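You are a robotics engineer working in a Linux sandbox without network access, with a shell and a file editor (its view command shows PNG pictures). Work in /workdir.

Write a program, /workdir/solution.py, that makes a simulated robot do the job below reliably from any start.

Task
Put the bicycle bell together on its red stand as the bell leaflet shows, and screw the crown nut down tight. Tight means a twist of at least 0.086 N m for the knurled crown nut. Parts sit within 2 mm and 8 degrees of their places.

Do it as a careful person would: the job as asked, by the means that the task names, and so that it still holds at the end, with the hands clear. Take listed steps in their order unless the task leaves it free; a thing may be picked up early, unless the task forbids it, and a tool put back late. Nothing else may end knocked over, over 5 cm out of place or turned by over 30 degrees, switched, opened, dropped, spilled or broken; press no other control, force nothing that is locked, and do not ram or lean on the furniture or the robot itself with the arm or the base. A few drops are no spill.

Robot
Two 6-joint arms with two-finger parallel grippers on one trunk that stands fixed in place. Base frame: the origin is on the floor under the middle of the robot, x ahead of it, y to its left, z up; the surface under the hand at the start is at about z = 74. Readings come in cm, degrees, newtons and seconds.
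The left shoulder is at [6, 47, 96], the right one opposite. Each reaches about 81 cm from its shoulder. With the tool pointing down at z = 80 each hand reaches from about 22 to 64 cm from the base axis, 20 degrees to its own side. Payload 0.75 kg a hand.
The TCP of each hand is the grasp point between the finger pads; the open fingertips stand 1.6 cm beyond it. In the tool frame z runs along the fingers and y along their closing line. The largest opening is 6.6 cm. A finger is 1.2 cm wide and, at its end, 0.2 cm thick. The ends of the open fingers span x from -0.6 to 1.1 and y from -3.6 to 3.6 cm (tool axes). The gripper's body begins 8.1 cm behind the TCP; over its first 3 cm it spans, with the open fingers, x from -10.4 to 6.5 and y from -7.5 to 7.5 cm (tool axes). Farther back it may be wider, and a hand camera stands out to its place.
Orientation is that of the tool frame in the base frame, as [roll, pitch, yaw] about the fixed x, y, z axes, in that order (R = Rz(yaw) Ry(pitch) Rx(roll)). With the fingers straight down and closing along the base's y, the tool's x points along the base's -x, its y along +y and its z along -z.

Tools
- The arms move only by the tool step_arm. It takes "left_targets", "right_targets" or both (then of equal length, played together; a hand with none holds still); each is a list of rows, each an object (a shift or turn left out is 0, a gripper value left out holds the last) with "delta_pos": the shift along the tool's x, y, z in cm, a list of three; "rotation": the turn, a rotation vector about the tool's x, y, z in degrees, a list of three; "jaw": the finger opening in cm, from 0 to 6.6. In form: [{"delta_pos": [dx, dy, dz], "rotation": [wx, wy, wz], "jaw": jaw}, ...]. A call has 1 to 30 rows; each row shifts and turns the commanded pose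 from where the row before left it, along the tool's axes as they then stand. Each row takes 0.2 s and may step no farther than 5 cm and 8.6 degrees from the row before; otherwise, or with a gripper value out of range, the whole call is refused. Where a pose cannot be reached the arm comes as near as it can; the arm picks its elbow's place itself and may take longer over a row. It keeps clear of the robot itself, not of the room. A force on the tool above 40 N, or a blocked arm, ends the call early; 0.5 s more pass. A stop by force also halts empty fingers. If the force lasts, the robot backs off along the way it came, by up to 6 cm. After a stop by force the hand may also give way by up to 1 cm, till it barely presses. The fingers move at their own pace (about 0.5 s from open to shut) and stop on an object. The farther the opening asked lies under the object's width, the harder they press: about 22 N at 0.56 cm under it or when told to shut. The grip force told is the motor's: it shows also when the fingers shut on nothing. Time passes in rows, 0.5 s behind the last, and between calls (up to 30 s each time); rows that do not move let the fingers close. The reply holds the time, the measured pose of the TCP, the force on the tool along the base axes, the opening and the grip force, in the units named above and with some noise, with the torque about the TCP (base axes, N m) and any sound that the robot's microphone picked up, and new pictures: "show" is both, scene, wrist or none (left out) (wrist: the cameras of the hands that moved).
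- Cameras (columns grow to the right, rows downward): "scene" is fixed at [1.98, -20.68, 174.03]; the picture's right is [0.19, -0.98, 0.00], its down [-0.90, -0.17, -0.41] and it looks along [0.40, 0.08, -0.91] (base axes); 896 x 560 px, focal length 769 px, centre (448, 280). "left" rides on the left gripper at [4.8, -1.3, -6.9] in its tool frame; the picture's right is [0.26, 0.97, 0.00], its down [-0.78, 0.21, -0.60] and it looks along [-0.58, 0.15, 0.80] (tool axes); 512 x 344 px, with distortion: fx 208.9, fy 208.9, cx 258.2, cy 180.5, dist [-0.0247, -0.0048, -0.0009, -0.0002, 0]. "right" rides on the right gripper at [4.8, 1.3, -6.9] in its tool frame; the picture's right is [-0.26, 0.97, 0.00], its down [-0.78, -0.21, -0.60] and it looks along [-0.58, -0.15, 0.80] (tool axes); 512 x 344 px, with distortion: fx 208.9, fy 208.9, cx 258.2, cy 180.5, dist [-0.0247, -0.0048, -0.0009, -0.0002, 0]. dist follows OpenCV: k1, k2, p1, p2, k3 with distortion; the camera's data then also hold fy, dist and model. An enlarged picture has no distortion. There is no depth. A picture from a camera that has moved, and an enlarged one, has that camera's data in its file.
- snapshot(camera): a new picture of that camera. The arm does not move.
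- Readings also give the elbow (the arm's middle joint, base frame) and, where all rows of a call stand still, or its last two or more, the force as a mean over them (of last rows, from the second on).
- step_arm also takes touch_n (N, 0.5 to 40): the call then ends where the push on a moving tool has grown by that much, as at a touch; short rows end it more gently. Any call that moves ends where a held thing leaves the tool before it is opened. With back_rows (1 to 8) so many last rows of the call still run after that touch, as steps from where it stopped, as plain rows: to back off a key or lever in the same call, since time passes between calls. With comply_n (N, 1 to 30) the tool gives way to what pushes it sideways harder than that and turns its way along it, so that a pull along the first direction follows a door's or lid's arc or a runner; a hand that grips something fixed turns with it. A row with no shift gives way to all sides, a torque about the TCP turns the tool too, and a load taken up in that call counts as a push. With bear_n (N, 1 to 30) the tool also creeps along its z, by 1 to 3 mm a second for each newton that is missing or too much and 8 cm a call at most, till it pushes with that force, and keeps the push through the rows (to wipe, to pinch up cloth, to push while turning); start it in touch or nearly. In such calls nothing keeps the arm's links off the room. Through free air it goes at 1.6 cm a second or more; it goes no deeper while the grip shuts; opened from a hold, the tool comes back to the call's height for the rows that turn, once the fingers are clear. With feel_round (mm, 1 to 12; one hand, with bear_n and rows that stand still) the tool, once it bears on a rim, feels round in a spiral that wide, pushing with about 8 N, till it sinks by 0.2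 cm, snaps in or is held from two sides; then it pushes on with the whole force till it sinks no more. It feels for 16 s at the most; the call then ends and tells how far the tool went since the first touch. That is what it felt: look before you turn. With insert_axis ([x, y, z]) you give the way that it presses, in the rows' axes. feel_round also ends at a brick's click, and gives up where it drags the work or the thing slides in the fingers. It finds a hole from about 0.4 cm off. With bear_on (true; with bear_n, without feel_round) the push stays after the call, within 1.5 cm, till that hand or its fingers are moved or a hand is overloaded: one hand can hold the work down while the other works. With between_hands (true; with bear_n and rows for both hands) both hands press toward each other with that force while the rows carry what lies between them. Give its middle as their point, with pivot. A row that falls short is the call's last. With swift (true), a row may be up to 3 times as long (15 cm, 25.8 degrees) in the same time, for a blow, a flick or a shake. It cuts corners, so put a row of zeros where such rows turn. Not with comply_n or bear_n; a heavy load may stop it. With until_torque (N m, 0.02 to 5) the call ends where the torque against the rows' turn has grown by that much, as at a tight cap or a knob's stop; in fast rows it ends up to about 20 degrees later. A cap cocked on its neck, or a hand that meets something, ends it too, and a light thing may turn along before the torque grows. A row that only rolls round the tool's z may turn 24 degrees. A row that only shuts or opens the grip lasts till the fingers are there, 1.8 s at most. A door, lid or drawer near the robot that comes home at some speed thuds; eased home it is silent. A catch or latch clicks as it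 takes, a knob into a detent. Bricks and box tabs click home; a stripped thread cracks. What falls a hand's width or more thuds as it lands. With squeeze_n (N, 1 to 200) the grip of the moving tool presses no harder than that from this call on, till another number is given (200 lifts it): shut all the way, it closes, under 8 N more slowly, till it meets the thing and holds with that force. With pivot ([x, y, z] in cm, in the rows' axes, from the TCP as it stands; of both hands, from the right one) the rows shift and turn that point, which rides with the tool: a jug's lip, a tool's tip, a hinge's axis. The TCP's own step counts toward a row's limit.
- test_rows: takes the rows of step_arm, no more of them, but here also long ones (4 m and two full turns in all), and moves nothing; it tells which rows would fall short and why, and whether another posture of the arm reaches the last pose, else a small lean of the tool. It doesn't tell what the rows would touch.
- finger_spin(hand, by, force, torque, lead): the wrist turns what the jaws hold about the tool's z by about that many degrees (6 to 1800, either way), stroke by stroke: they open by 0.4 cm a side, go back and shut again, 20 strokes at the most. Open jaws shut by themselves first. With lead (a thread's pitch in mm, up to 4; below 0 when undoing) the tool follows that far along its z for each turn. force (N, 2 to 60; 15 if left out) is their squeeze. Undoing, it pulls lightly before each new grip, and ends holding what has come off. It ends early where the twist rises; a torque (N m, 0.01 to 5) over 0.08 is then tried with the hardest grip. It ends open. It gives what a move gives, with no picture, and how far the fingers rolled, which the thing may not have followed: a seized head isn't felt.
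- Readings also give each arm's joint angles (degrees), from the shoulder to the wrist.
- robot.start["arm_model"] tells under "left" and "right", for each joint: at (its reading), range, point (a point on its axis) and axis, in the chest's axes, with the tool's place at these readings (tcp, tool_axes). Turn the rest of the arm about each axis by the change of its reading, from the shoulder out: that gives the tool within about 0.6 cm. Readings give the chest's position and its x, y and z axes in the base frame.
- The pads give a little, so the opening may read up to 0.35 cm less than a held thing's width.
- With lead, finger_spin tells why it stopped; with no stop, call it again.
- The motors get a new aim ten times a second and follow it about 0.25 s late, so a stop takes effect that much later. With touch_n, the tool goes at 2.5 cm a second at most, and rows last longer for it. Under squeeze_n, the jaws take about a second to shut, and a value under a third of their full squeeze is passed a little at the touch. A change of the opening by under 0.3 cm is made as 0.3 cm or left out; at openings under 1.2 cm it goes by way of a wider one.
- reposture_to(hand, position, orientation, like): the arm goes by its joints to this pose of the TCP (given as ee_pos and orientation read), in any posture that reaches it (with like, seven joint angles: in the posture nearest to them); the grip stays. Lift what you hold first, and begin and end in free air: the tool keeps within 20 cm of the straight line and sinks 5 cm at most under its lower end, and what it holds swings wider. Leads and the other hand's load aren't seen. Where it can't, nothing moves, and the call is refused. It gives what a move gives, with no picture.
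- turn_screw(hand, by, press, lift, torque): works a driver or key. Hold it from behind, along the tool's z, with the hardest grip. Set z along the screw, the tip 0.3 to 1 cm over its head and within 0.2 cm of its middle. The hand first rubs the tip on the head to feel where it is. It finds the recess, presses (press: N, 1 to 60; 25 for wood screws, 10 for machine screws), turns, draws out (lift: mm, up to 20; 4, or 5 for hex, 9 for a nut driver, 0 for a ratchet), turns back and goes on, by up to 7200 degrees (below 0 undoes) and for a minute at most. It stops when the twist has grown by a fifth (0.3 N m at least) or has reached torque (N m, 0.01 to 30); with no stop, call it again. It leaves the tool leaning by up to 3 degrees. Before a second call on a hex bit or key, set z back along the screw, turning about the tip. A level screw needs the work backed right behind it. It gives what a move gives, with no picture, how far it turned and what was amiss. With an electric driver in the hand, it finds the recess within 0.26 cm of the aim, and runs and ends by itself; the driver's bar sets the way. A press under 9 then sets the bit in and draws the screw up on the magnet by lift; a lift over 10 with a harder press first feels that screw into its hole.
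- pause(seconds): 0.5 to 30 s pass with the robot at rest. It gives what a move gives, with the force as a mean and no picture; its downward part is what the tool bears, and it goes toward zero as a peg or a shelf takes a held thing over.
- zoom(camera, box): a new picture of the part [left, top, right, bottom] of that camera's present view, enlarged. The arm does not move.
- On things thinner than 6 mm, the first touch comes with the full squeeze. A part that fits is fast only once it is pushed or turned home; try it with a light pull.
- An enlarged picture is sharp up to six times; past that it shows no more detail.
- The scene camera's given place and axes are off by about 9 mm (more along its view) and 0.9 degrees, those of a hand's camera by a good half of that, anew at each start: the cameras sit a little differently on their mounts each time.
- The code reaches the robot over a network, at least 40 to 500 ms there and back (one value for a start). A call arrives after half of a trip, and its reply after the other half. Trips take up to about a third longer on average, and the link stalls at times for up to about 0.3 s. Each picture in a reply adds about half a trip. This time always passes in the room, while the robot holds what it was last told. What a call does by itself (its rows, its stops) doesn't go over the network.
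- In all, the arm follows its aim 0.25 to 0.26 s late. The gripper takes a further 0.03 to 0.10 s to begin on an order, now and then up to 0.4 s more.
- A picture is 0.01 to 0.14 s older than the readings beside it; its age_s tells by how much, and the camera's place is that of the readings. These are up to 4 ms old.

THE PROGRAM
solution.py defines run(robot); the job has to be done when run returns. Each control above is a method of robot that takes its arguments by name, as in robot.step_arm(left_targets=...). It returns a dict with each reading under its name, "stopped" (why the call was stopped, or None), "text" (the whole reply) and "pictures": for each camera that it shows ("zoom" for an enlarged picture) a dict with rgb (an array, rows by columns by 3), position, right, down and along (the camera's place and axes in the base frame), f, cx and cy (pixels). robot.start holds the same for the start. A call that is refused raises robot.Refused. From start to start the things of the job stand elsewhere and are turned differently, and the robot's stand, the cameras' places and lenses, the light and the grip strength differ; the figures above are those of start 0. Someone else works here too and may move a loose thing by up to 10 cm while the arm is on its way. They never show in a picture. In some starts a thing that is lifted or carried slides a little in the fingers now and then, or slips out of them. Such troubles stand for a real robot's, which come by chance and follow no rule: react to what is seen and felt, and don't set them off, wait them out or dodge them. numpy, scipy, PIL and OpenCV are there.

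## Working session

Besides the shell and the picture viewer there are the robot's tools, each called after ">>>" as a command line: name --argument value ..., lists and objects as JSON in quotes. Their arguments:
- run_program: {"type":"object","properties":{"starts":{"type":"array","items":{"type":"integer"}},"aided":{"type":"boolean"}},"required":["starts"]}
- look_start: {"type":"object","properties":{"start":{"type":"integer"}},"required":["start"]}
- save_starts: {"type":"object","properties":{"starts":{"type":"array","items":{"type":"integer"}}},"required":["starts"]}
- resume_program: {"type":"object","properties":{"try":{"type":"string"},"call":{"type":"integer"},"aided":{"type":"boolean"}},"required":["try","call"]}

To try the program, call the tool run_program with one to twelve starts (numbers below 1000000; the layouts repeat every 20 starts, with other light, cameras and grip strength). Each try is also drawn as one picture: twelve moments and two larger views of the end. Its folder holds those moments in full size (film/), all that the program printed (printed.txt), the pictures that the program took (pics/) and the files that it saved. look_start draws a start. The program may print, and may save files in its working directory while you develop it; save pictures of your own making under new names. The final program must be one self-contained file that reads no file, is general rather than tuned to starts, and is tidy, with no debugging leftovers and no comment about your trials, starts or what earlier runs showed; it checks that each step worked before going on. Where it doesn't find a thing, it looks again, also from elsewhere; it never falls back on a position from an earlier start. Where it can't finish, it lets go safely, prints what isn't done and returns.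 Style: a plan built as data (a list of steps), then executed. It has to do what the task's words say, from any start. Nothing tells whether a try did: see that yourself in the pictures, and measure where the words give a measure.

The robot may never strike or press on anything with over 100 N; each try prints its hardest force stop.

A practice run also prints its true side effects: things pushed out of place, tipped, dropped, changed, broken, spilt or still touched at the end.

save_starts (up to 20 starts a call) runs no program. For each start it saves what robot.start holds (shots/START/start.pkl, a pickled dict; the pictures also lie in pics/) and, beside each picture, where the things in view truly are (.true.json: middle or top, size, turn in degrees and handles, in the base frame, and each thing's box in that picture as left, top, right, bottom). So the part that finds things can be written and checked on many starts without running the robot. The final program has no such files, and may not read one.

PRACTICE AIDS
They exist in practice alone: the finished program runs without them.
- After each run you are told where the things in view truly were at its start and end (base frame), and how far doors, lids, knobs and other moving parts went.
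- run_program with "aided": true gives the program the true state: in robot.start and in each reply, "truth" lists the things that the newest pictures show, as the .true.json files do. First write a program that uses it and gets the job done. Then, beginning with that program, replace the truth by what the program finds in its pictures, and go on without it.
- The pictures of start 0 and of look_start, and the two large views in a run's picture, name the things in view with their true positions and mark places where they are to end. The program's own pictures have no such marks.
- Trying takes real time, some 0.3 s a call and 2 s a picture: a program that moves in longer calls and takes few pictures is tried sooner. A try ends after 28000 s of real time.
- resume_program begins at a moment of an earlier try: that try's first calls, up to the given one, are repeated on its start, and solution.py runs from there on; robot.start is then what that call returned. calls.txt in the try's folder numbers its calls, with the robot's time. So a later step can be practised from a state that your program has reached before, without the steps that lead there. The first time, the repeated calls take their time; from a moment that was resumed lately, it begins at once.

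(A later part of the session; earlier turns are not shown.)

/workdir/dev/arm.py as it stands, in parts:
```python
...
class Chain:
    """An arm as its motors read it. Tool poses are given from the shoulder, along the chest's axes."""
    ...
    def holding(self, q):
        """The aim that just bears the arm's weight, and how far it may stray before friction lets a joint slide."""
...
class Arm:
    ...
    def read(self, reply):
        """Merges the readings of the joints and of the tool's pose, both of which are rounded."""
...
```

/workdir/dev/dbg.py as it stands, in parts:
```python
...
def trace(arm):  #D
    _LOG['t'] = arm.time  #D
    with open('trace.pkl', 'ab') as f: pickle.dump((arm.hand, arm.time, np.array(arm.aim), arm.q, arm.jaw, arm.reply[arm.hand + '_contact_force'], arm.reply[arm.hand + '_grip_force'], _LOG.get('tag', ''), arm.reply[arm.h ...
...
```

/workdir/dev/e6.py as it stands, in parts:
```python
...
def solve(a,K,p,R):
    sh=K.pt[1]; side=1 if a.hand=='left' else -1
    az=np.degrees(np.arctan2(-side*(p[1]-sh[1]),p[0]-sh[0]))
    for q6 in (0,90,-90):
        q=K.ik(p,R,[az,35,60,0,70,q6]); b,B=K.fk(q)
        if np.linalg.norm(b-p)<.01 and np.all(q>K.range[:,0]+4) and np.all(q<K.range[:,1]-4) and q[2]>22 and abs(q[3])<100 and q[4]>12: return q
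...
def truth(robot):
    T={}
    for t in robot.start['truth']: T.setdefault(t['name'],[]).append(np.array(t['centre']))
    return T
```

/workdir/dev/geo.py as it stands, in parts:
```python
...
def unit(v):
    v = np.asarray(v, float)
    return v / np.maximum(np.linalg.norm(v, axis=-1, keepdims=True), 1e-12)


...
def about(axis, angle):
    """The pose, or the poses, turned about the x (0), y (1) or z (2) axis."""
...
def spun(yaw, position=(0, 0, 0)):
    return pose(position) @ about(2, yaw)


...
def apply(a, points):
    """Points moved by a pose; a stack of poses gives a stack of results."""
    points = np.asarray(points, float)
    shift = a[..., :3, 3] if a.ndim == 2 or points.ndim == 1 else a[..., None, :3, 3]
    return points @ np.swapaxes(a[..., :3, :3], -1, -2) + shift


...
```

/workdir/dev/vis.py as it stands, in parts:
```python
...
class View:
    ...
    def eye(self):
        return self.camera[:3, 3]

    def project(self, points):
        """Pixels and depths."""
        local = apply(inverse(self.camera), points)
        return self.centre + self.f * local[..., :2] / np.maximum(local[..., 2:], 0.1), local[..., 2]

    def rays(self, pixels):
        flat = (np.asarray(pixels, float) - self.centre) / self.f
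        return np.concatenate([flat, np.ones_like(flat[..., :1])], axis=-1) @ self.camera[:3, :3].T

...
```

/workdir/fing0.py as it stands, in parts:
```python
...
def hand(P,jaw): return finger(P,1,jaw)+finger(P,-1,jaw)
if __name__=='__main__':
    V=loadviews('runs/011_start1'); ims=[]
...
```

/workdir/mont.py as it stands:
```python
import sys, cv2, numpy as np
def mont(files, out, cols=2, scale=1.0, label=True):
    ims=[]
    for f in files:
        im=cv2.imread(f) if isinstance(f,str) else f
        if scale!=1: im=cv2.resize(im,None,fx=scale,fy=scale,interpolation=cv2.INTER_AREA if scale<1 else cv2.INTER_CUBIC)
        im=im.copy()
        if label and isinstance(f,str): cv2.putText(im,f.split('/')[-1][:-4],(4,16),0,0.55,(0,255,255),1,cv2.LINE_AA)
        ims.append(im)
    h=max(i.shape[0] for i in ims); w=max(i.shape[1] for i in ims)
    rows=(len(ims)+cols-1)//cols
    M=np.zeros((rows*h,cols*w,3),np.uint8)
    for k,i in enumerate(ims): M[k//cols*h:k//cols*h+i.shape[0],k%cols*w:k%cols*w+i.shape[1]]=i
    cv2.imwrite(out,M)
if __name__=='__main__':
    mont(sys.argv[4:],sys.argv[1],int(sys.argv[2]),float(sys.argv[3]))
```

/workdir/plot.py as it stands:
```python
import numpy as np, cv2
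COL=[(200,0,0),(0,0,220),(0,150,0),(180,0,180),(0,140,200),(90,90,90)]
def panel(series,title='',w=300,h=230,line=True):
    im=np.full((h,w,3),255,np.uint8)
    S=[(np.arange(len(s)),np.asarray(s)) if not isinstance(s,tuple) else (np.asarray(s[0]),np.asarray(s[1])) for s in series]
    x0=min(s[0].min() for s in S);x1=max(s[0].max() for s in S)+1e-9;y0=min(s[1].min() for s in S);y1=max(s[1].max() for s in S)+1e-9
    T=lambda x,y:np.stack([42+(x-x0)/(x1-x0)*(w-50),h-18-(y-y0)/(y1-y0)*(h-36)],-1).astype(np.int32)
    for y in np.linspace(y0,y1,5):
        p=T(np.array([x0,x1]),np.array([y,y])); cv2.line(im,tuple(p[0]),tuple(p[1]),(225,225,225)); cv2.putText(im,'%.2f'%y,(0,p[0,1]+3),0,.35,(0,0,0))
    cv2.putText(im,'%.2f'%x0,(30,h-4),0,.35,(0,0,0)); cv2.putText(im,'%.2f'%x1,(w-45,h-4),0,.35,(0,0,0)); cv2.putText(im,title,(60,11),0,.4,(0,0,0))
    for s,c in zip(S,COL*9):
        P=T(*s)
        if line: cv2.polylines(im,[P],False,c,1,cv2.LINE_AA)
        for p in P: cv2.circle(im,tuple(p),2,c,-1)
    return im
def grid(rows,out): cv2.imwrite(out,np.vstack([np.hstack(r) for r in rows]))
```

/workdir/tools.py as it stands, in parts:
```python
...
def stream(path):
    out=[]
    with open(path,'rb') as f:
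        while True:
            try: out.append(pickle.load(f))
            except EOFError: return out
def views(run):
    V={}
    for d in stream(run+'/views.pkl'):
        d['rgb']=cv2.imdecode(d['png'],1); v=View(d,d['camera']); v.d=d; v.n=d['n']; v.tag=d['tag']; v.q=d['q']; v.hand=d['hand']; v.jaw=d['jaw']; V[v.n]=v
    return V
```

```bash
cd /workdir; cut -c1-170 runs/017_start1/log.txt | head -70; for s in 14 17 8; do grep -h "settle" runs/017_start$s/log.txt | cut -c1-120 | paste - - ; grep -h "fingers\|stand?" runs/017_start$s/log.txt| cut -c1-150; done
```

```text
[16 0] stand? [-1.433  0.803  0.   ] 0.470
[16 0] learn left 0.470 [ 0.799 -0.647  0.311 -1.943 -1.816  2.832] [ 0.01  -0.009 -0.011 -0.051  0.065  0.03 ]
[21 1] learn left 0.417 [-0.369 -0.589  0.463  0.397  0.714  0.275] [-0.02  -0.002  0.043  0.176  0.014  0.108]
[26 2] learn left 0.489 [-0.314 -0.235  0.257  1.46   0.944  0.719] [-0.042 -0.02   0.091  0.682  0.196  0.291]
[37 2] learn left 0.654 [1.14  0.334 0.393 3.655 0.582 0.582] [ 0.009  0.007  0.09  -0.073  0.024  0.015]
[44 2] learn left 0.693 [ 0.115  0.019  0.049 -0.145  0.343 -0.366] [ 0.003  0.004  0.018  0.066  0.098 -0.031]
[51 3] learn left 0.427 [-0.021 -0.008 -0.011  0.233  0.295 -0.027] [ 0.    -0.003 -0.     0.135  0.151  0.019]
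[56 3] learn left 0.547 [ 0.031  0.02   0.038  0.099 -0.102  0.339] [ 0.005  0.017  0.016  0.029 -0.067  0.193]
[62 3] learn left 0.529 [ 0.039 -0.003  0.003  0.082  0.085  0.008] [ 0.019 -0.005  0.003  0.042  0.057  0.019]
[67 3] learn left 0.608 [ 0.004  0.054 -0.009  0.059 -0.009  0.012] [ 0.002  0.022  0.003  0.038 -0.006  0.004]
[67 3] [-0.343 -0.136  0.414  0.767 -1.04  -3.918  0.1   -0.498 -0.637  0.392  0.118 -0.202 -0.1   -0.879  0.221  0.039 -0.01  -0.086]
[77 3] fingers [-0.157  0.545  0.837 -0.129 -0.523  0.487] [0.945 0.905 0.912 0.935]
[86 3] arrived [ -50.23    37.726   72.604    1.102   49.989 -154.425] [ 0.039 -0.066 -0.069 -0.2   -0.176  0.087]
[100 3]    settled 4 [ 0.006  0.001 -0.001 -0.114  0.071  0.086]
[100 3] settle 14.200
[104 3]    down [-0.017 -0.032 -0.036  0.013 -0.013 -0.081]
[107 3]    down [-0.017  0.015 -0.122  0.109  0.059 -0.067]
[111 3]    down [-0.006  0.004 -0.143  0.147  0.089 -0.064]
[114 4]    down [ 0.009 -0.002 -0.16   0.14   0.079 -0.06 ]
[118 4]    down [ 0.012 -0.033 -0.21   0.15   0.096 -0.07 ]
[121 4]    down [-0.023 -0.005 -0.308  0.234  0.151 -0.086]
[125 4]    down [ 0.03  -0.04  -0.291  0.204  0.118 -0.075]
[128 4] up [ 0.068  0.059 -0.143  0.062  0.195 -0.163]
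[131 4] down [ 0.044  0.018 -0.123  0.045 -0.211 -0.081]
[135 4] arrived [ -48.872   44.256   58.761   -3.307   64.473 -120.54 ] [ 0.029 -0.014 -0.078 -0.005 -0.101 -0.001]
[188 4]    settled 15 [-0.009  0.007 -0.038  0.384 -0.324 -0.093]
[188 4] settle 53.200
[192 4]    down [-0.067  0.042 -0.133 -0.126  0.542  0.054]
[196 4]    down [ 0.041 -0.059 -0.233 -0.276  0.422  0.08 ]
[199 4]    down [-0.028  0.014 -0.376 -0.075  0.685  0.082]
[203 4]    down [ 0.033 -0.012 -0.33  -0.078  0.586  0.077]
[206 4]    down [-0.01   0.002 -0.382 -0.047  0.62   0.065]
[210 4]    down [-0.014 -0.004 -0.358 -0.018  0.65   0.058]
[213 4]    down [ 0.002 -0.01  -0.356 -0.037  0.63   0.063]
[216 4] up [-0.122  0.013 -0.202  0.08   0.518  0.189]
[219 4] down [-0.064 -0.089 -0.033  0.201  0.084 -0.278]
[225 4] arrived [-50.595  44.456  57.925  -0.214  65.226 -46.92 ] [-0.039  0.126 -0.296  0.121  0.146 -0.151]
[275 4]    settled 14 [ 0.008 -0.018 -0.035 -0.412 -0.41  -0.199]
[275 4] settle 49.600
[278 4]    down [-0.024 -0.024 -0.017  0.285  0.481  0.213]
[282 4]    down [-0.036  0.026 -0.109  0.368  0.524  0.136]
[285 4]    down [ 0.006 -0.007 -0.088  0.323  0.53   0.189]
[289 4]    down [-0.017 -0.    -0.186  0.365  0.544  0.175]
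[292 4]    down [-0.007  0.014 -0.257  0.388  0.607  0.201]
[296 4]    down [ 0.025 -0.026 -0.258  0.354  0.55   0.188]
[299 4]    down [ 0.037 -0.014 -0.435  0.301  0.524  0.2  ]
[302 4] up [-0.03   0.096 -0.093  0.293  0.15  -0.175]
[305 4] down [-0.023 -0.003  0.068 -0.041 -0.014 -0.228]
[523 5] stand? [-0.604  1.93   0.   ] 0.509
[523 5] learn right 0.509 [ 0.129 -1.734  0.228  0.494 -0.358 -3.191] [-0.007  0.002  0.005  0.076 -0.097  0.075]
[527 6] learn right 0.585 [-0.195 -0.107  0.006  0.413  1.109 -0.173] [ 0.005 -0.003 -0.005  0.003  0.139  0.013]
[532 6] learn right 0.577 [ 0.082  0.269  0.024 -0.058 -0.215 -0.206] [ 0.006  0.005 -0.011 -0.012 -0.046 -0.12 ]
[537 6] learn right 0.516 [-0.032 -0.049  0.042  0.031 -0.238 -0.169] [-0.006 -0.002  0.006  0.028 -0.051 -0.05 ]
[543 6] learn right 0.698 [-0.045  0.074 -0.037 -0.105 -0.395 -0.01 ] [-0.     0.011 -0.023 -0.04  -0.121  0.028]
[548 6] learn right 0.705 [-0.006  0.045 -0.002  0.027 -0.074  0.04 ] [ 0.002  0.023 -0.01   0.031 -0.056  0.016]
[555 6] learn right 0.534 [-0.006 -0.006 -0.033 -0.057  0.197  0.09 ] [ 0.002  0.    -0.013 -0.052  0.102  0.045]
[561 7] learn right 0.641 [ 0.033 -0.006 -0.006 -0.069 -0.075 -0.029] [ 0.015 -0.002 -0.011 -0.04  -0.055 -0.005]
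[566 7] learn right 0.520 [-0.015  0.031 -0.014 -0.029  0.006  0.003] [-0.007  0.018 -0.015 -0.017 -0.005  0.001]
[571 7] learn right 0.613 [-0.019  0.023  0.014  0.01  -0.045  0.043] [-0.012  0.009  0.004 -0.001 -0.04   0.03 ]
[571 7] [-0.318  0.28  -0.035  1.224 -0.313  2.829  0.372 -0.129 -0.291 -0.173 -0.112  0.247 -0.108 -1.076  0.16  -0.13  -0.182 -0.079]
[581 7] fingers [-0.374  0.142  0.275  0.047 -0.197 -0.138] [0.957 0.824 0.827 0.94 ]
[590 7] arrived [ 51.194  35.227  79.626   2.183  36.017 152.797] [ 0.054 -0.18  -0.093 -0.323  0.223 -0.223]
[616 7]    settled 8 [ 0.002 -0.007 -0.005 -0.497  0.009  0.134]
[616 7] settle 25.800
[619 7]    down [ 0.006 -0.044 -0.176  0.341 -0.131 -0.104]
[623 7]    down [ 0.007 -0.022 -0.219  0.392 -0.112 -0.119]
[626 7]    down [-0.013 -0.014 -0.256  0.375 -0.089 -0.107]
[630 7]    down [ 0.015  0.012 -0.26   0.384 -0.11  -0.105]
[633 7]    down [ 0.02   0.047 -0.337  0.43  -0.114 -0.114]
[637 7]    down [-0.003  0.001 -0.382  0.314 -0.15  -0.052]
[115 3]    settled 4 [-0.001  0.009 -0.019 -0.086 -0.07   0.032]	[115 3] settle 12.300
[178 3]    settled 7 [-0.005 -0.017  0.002 -0.181  0.365 -0.241]	[178 3] settle 26.300
[277 3]    settled 16 [ 0.008  0.001  0.028 -0.33   0.355  0.173]	[277 3] settle 60.100
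[575 8]    settled 7 [-0.013 -0.013  0.033  0.021  0.141 -0.355]	[575 8] settle 26.600
[635 8]    settled 7 [ 0.001  0.008  0.014 -0.278  0.397  0.331]	[635 8] settle 23.600
[685 8]    settled 3 [-0.01   0.004 -0.02   0.317 -0.026 -0.185]	[685 8] settle 11.100
[18 0] stand? [ -7.002 -11.173   0.   ] 0.150
[23 1] stand? [-3.267 -6.431  0.   ] 0.218
[31 1] stand? [-4.697 -9.56   0.   ] 0.636
[95 3] fingers [-0.01   0.049 -0.051  0.413 -0.875  0.262] [0.945 0.776 0.81  0.884]
[477 5] stand? [ -5.026 -11.517   0.   ] 0.572
[541 8] fingers [-0.372 -0.678  0.127 -0.32  -0.152 -0.003] [0.973 0.918 0.941 0.898]
[113 2]    settled 4 [-0.014 -0.014 -0.015  0.114  0.211 -0.031]	[113 2] settle 16.100
[157 2]    settled 1 [ 0.004  0.012 -0.029 -0.11  -0.072 -0.173]	[157 2] settle 4.000
[255 2]    settled 14 [ 0.002  0.013  0.002 -0.347 -0.365 -0.009]	[255 2] settle 56.800
[753 8]    settled 7 [-0.016 -0.    -0.009 -0.177  0.302 -0.025]	[753 8] settle 25.400
[912 8]    settled 29 [-0.025 -0.015 -0.054  0.241  0.122 -0.103]	[912 8] settle 119.400
[984 8]    settled 8 [ 0.018  0.005 -0.011 -0.17  -0.19   0.066]	[984 8] settle 29.700
[18 0] stand? [ 2.364 12.163  0.   ] 0.483
[87 2] fingers [-0.807  0.157 -0.008  0.241 -0.371 -0.149] [0.958 0.858 0.873 0.925]
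[648 5] stand? [-2.071 13.88   0.   ] 0.511
[717 8] fingers [-0.98  -0.319 -0.093 -0.625 -0.377 -0.068] [0.936 0.894 0.898 0.913]
[94 2]    settled 5 [-0.002 -0.004 -0.019  0.189  0.161  0.284]	[94 2] settle 16.700
[145 2]    settled 6 [ 0.011 -0.008 -0.026 -0.143 -0.145  0.022]	[145 2] settle 17.500
[187 2]    settled 2 [-0.006 -0.013 -0.019 -0.338 -0.112  0.05 ]	[187 2] settle 6.700
[502 5]    settled 4 [ 0.002 -0.004 -0.035  0.133  0.075  0.2  ]	[502 5] settle 10.900
[585 5]    settled 15 [-0.004 -0.006  0.001  0.008 -0.186  0.272]	[585 5] settle 50.200
[634 6]    settled 5 [ 0.008  0.002 -0.009 -0.004 -0.391  0.063]	[634 6] settle 14.200
[16 0] stand? [-2.878  8.379  0.   ] 0.514
[70 2] fingers [ 0.457  0.005  0.058  0.74  -0.088 -0.175] [0.956 0.869 0.883 0.918]
[427 4] stand? [-1.679  6.008  0.   ] 0.555
[482 5] fingers [-0.008  0.171  0.582 -0.303  0.034 -0.439] [0.965 0.871 0.876 0.954]
```

```bash
cd /workdir; export OMP_NUM_THREADS=1; cat > an12.py <<'E'
from tools import *
from plot import *
exec(open('dev/dbg.py').read()); exec(open('dev/arm.py').read())
st=pickle.load(open('shots/1/start.pkl','rb')); ch=Chain(st,'left')
G=[]
for run in sys.argv[1:]:
    T=stream(run+'/trace.pkl'); D=[]
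    for a,b,c in zip(T,T[1:],T[2:]):
        if b[7]=='settle' and a[0]==b[0]==c[0] and np.all(b[2]==c[2]):
            r,p=ch.holding(a[3]); D.append((b[2]-r,b[3]-a[3],c[3]-b[3],p,a[3]))
    G.append(np.array(D)); print(G[-1][:,3].mean(0))
rows=[[panel([(g[:,0,j],g[:,k,j]) for g in G],'j%d %s'%(j+1,['','kick','hold'][k]),w=330,h=330,line=False) for j in range(6)] for k in (1,2)]
grid(rows,'pics/a.png')
E
python3 an12.py runs/017_start1 runs/017_start14 runs/017_start17 runs/017_start8
```

```text
[0.18  1.371 0.54  0.12  0.35  0.163]
[0.18  1.324 0.536 0.121 0.351 0.165]
[0.18  1.378 0.544 0.12  0.369 0.169]
[0.18  1.359 0.54  0.127 0.358 0.164]
```

View /workdir/pics/a.png

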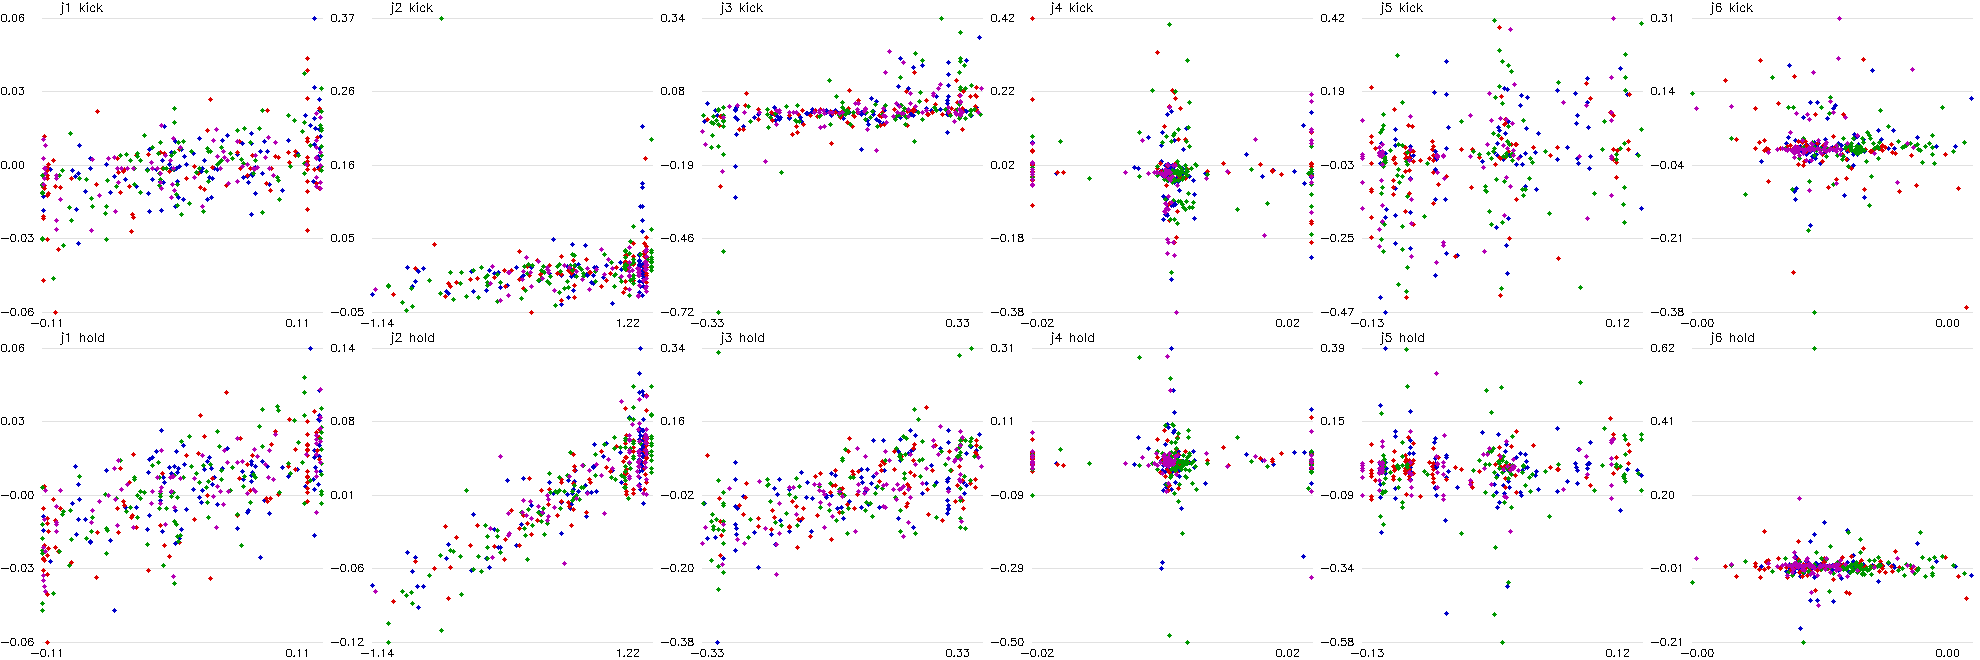

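```bash
cd /workdir; export OMP_NUM_THREADS=1
ls runs/017_start1/pics | head -5; cat runs/017_start1/pics/$(ls runs/017_start1/pics | grep json | tail -1); cat > m.py <<'E'
from tools import *
def sheet(ims,cols,out='pics/a.png'):
    h,w=ims[0].shape[:2]; ims=list(ims)+[np.zeros_like(ims[0])]*(-len(ims)%cols)
    cv2.imwrite(out,np.vstack([np.hstack(ims[i:i+cols]) for i in range(0,len(ims),cols)]))
def lab(im,t):
    im=np.ascontiguousarray(im); cv2.putText(im,t,(4,16),0,.55,(0,255,255),1,cv2.LINE_AA); return im
def gam(im,g): return (255*(im/255.)**g).astype(np.uint8)
if __name__=='__main__':
    ims=[]
    for r in sys.argv[3:]:
        for v in views('runs/'+r).values():
            if v.tag in sys.argv[1].split(','): ims.append(lab(gam(v.rgb[:,:,::-1],float(sys.argv[2])),'%s %d %s'%(r,v.n,v.tag)))
    sheet(ims,4 if len(ims)>9 else 3)
E
python3 m.py lever 0.6 017_start1 017_start14
```

```text
000_left.json
000_left.png
000_right.json
000_right.png
000_scene.json
{"position": [44.65, -22.33, 86.82], "right": [-0.8727, 0.3175, 0.3709], "down": [0.4866, 0.5039, 0.7136], "along": [0.0397, 0.8032, -0.5944], "f": 666.6, "cx": 261.3, "cy": 318.1, "age_s": 0.013}
```

View /workdir/pics/a.png

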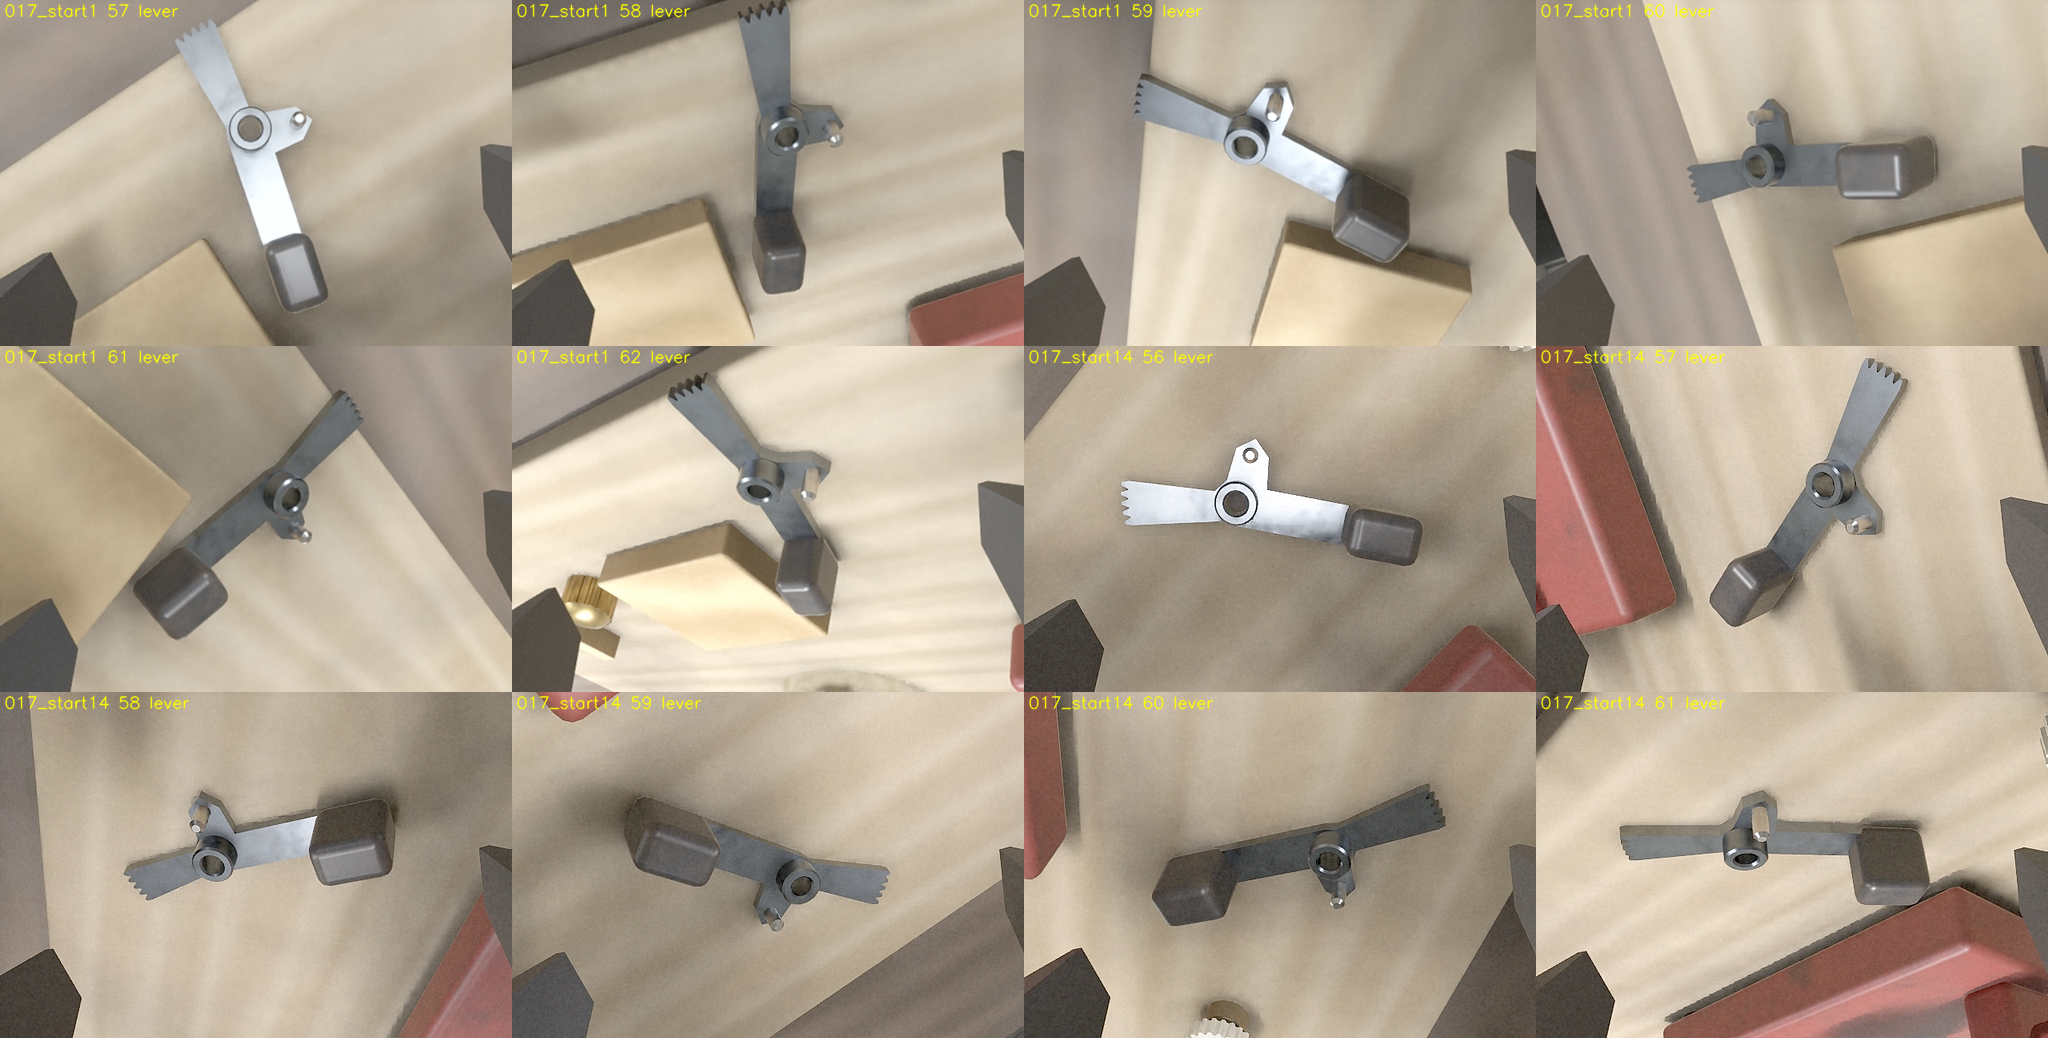

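```bash
cd /workdir; export OMP_NUM_THREADS=1; cat >> m.py <<'E'
def rect(v,T,ext,k=150,g=.7,step=.5):
    """picture of the plane z=0 of pose T; ext=(x0,x1,y0,y1)"""
    x0,x1,y0,y1=ext; X,Y=np.meshgrid(np.arange(x0,x1,1/k),np.arange(y1,y0,-1/k))
    uv=v.project(apply(T,np.stack([X,Y,0*X],-1).reshape(-1,3)))[0].reshape(*X.shape,2).astype(np.float32)
    im=gam(cv2.remap(v.rgb[:,:,::-1],uv,None,cv2.INTER_CUBIC),g)
    for x in np.arange(np.ceil(x0/step)*step,x1,step):
        for y in np.arange(np.ceil(y0/step)*step,y1,step): cv2.drawMarker(im,(int((x-x0)*k),int((y1-y)*k)),(0,0,255) if x or y else (255,0,0),0,7)
        cv2.putText(im,'%g'%x,(int((x-x0)*k)-8,im.shape[0]-4),0,.4,(255,0,0))
    for y in np.arange(np.ceil(y0/step)*step,y1,step): cv2.putText(im,'%g'%y,(2,int((y1-y)*k)+4),0,.4,(255,0,0))
    return im
def tri(items):
    A=np.zeros((3,3)); b=np.zeros(3)
    for v,p in items:
        d=unit(v.rays(p)); M=np.eye(3)-np.outer(d,d); A+=M; b+=M@v.eye
    return np.linalg.solve(A,b)
E
python3 - <<'E'
from m import *
V=views('runs/017_start14')
hub=tri([(V[56],(1236-1024,503-346)),(V[57],(1825-1536,487-346)),(V[58],(211,865-692)),(V[59],(802-512,887-692)),(V[60],(1328-1024,861-692)),(V[61],(1745-1536,858-692))]); print(hub)
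pn=tri([(V[56],(1250-1024,456-346)),(V[57],(1852-1536,525-346)),(V[58],(197,825-692)),(V[59],(777-512,926-692)),(V[60],(1337-1024,903-692)),(V[61],(1761-1536,837-692))]); print(pn)
bl=tri([(V[56],(1388-1024,539-346)),(V[58],(352,866-692)),(V[60],(1183-1024,907-692)),(V[61],(1893-1536,893-692))]); print(bl)
yaw=np.degrees(np.arctan2(*(bl-hub)[1::-1])); print(yaw)
T=spun(yaw,(*hub[:2],.25))
ims=[rect(V[56],T,(-2.7,4,-1,1.6),200)]
ims.append(rect(V[61],spun(yaw,(*hub[:2],0))@about(0,90),(-2.7,4,-.6,2),200))
sheet(ims,1)
E
```

```text
[-10.028   4.827   0.635]
[-10.428   5.73    0.739]
[-7.34   6.387  1.39 ]
30.132775239923618
```

View /workdir/pics/a.png

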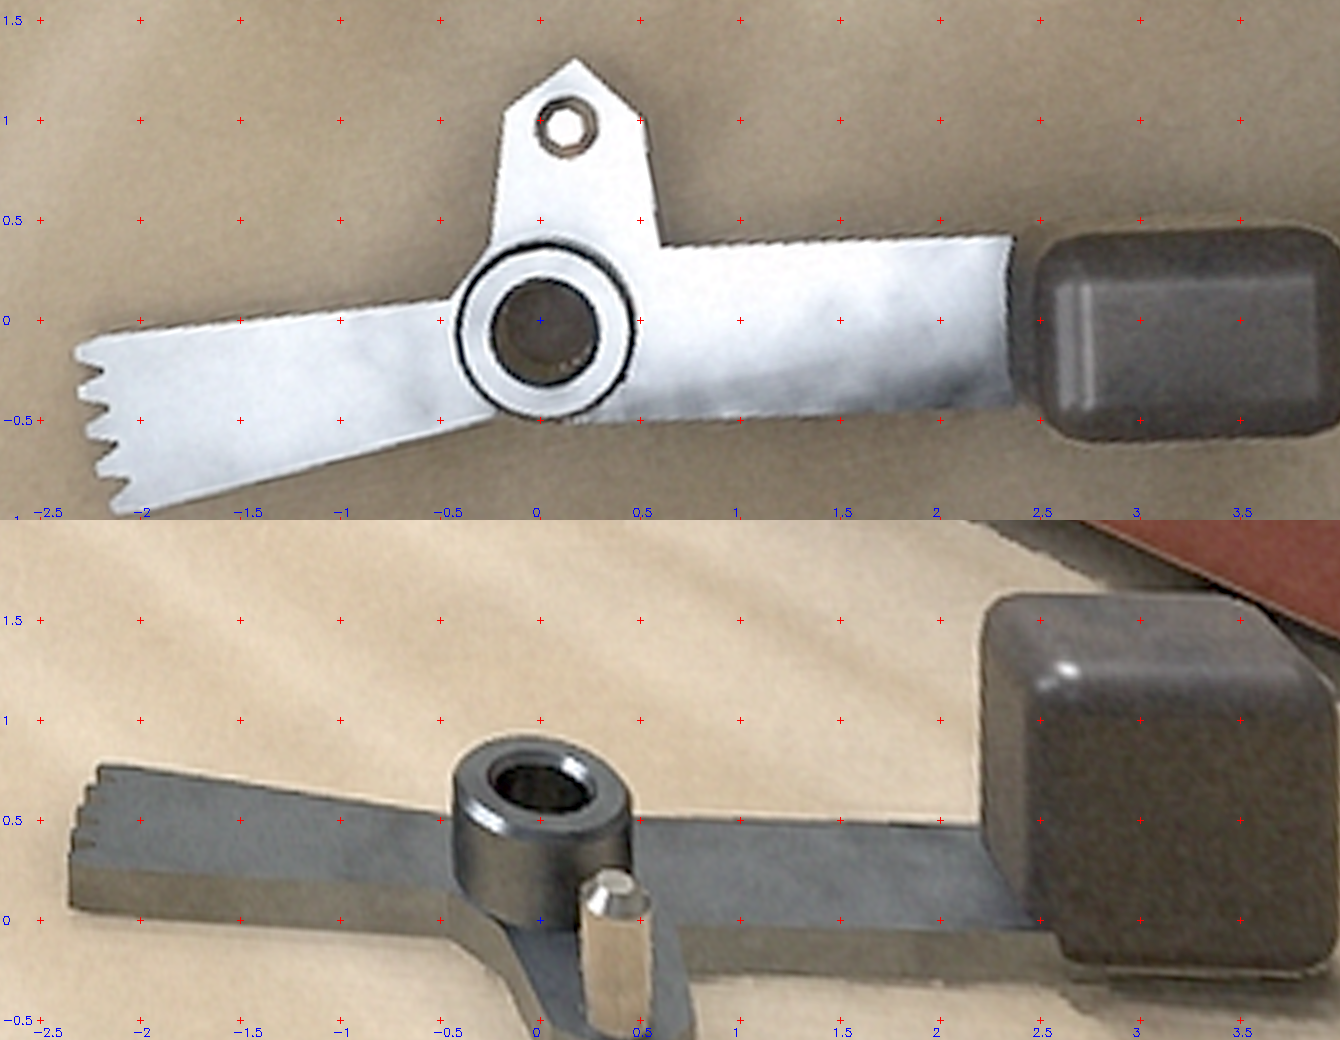

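```bash
cd /workdir; export OMP_NUM_THREADS=1; python3 m.py spring 0.7 017_start1 017_start8
```

```text
(no output)
```

View /workdir/pics/a.png

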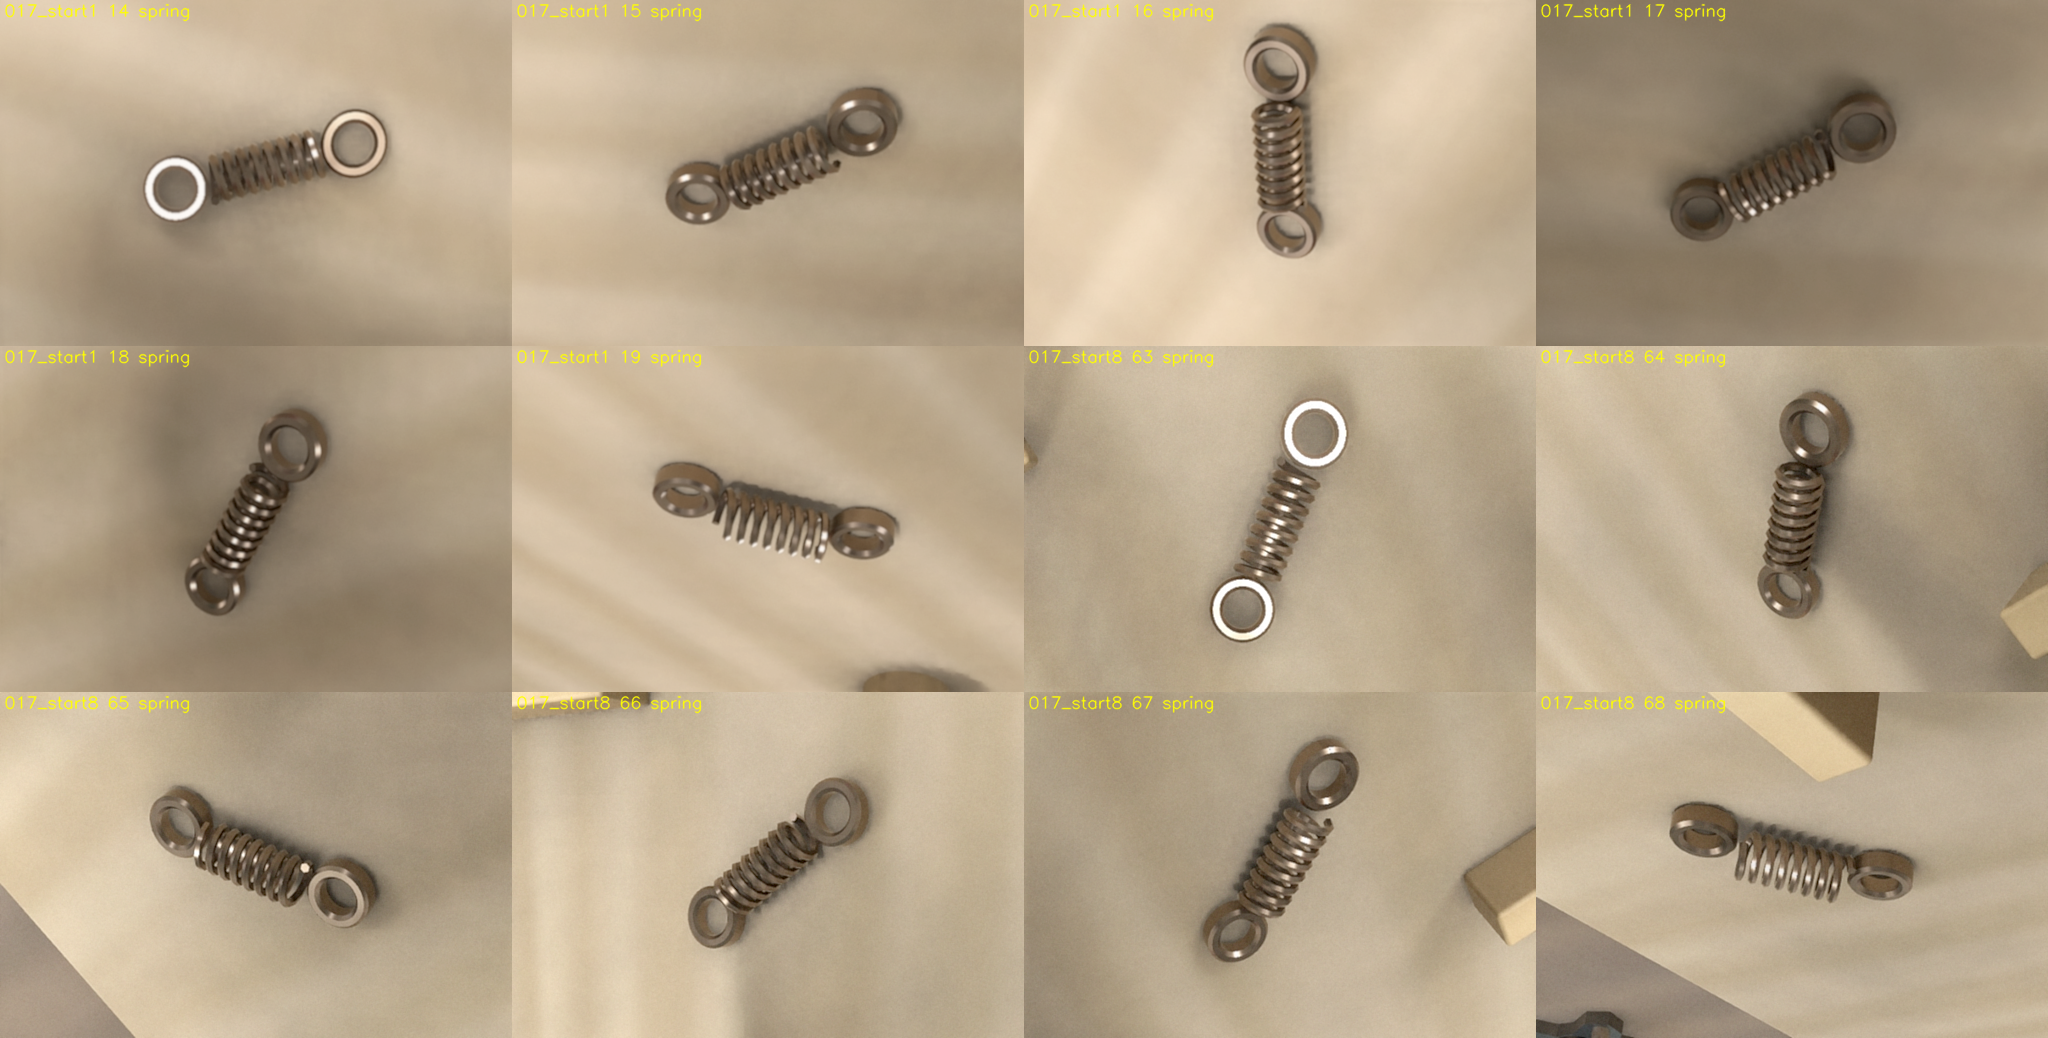

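```bash
cd /workdir; export OMP_NUM_THREADS=1; python3 - <<'E'
from m import *
V=views('runs/017_start8'); ims=[]
for t in ('gear','pinion','rotor','ring','nut'):
    vs=[v for v in V.values() if v.tag==t]
    for v in (vs[0],vs[1],vs[3],vs[-1]): ims.append(lab(v.rgb[:,:,::-1].copy(),'%d %s'%(v.n,t)))
sheet(ims,4)
E
```

```text
(no output)
```

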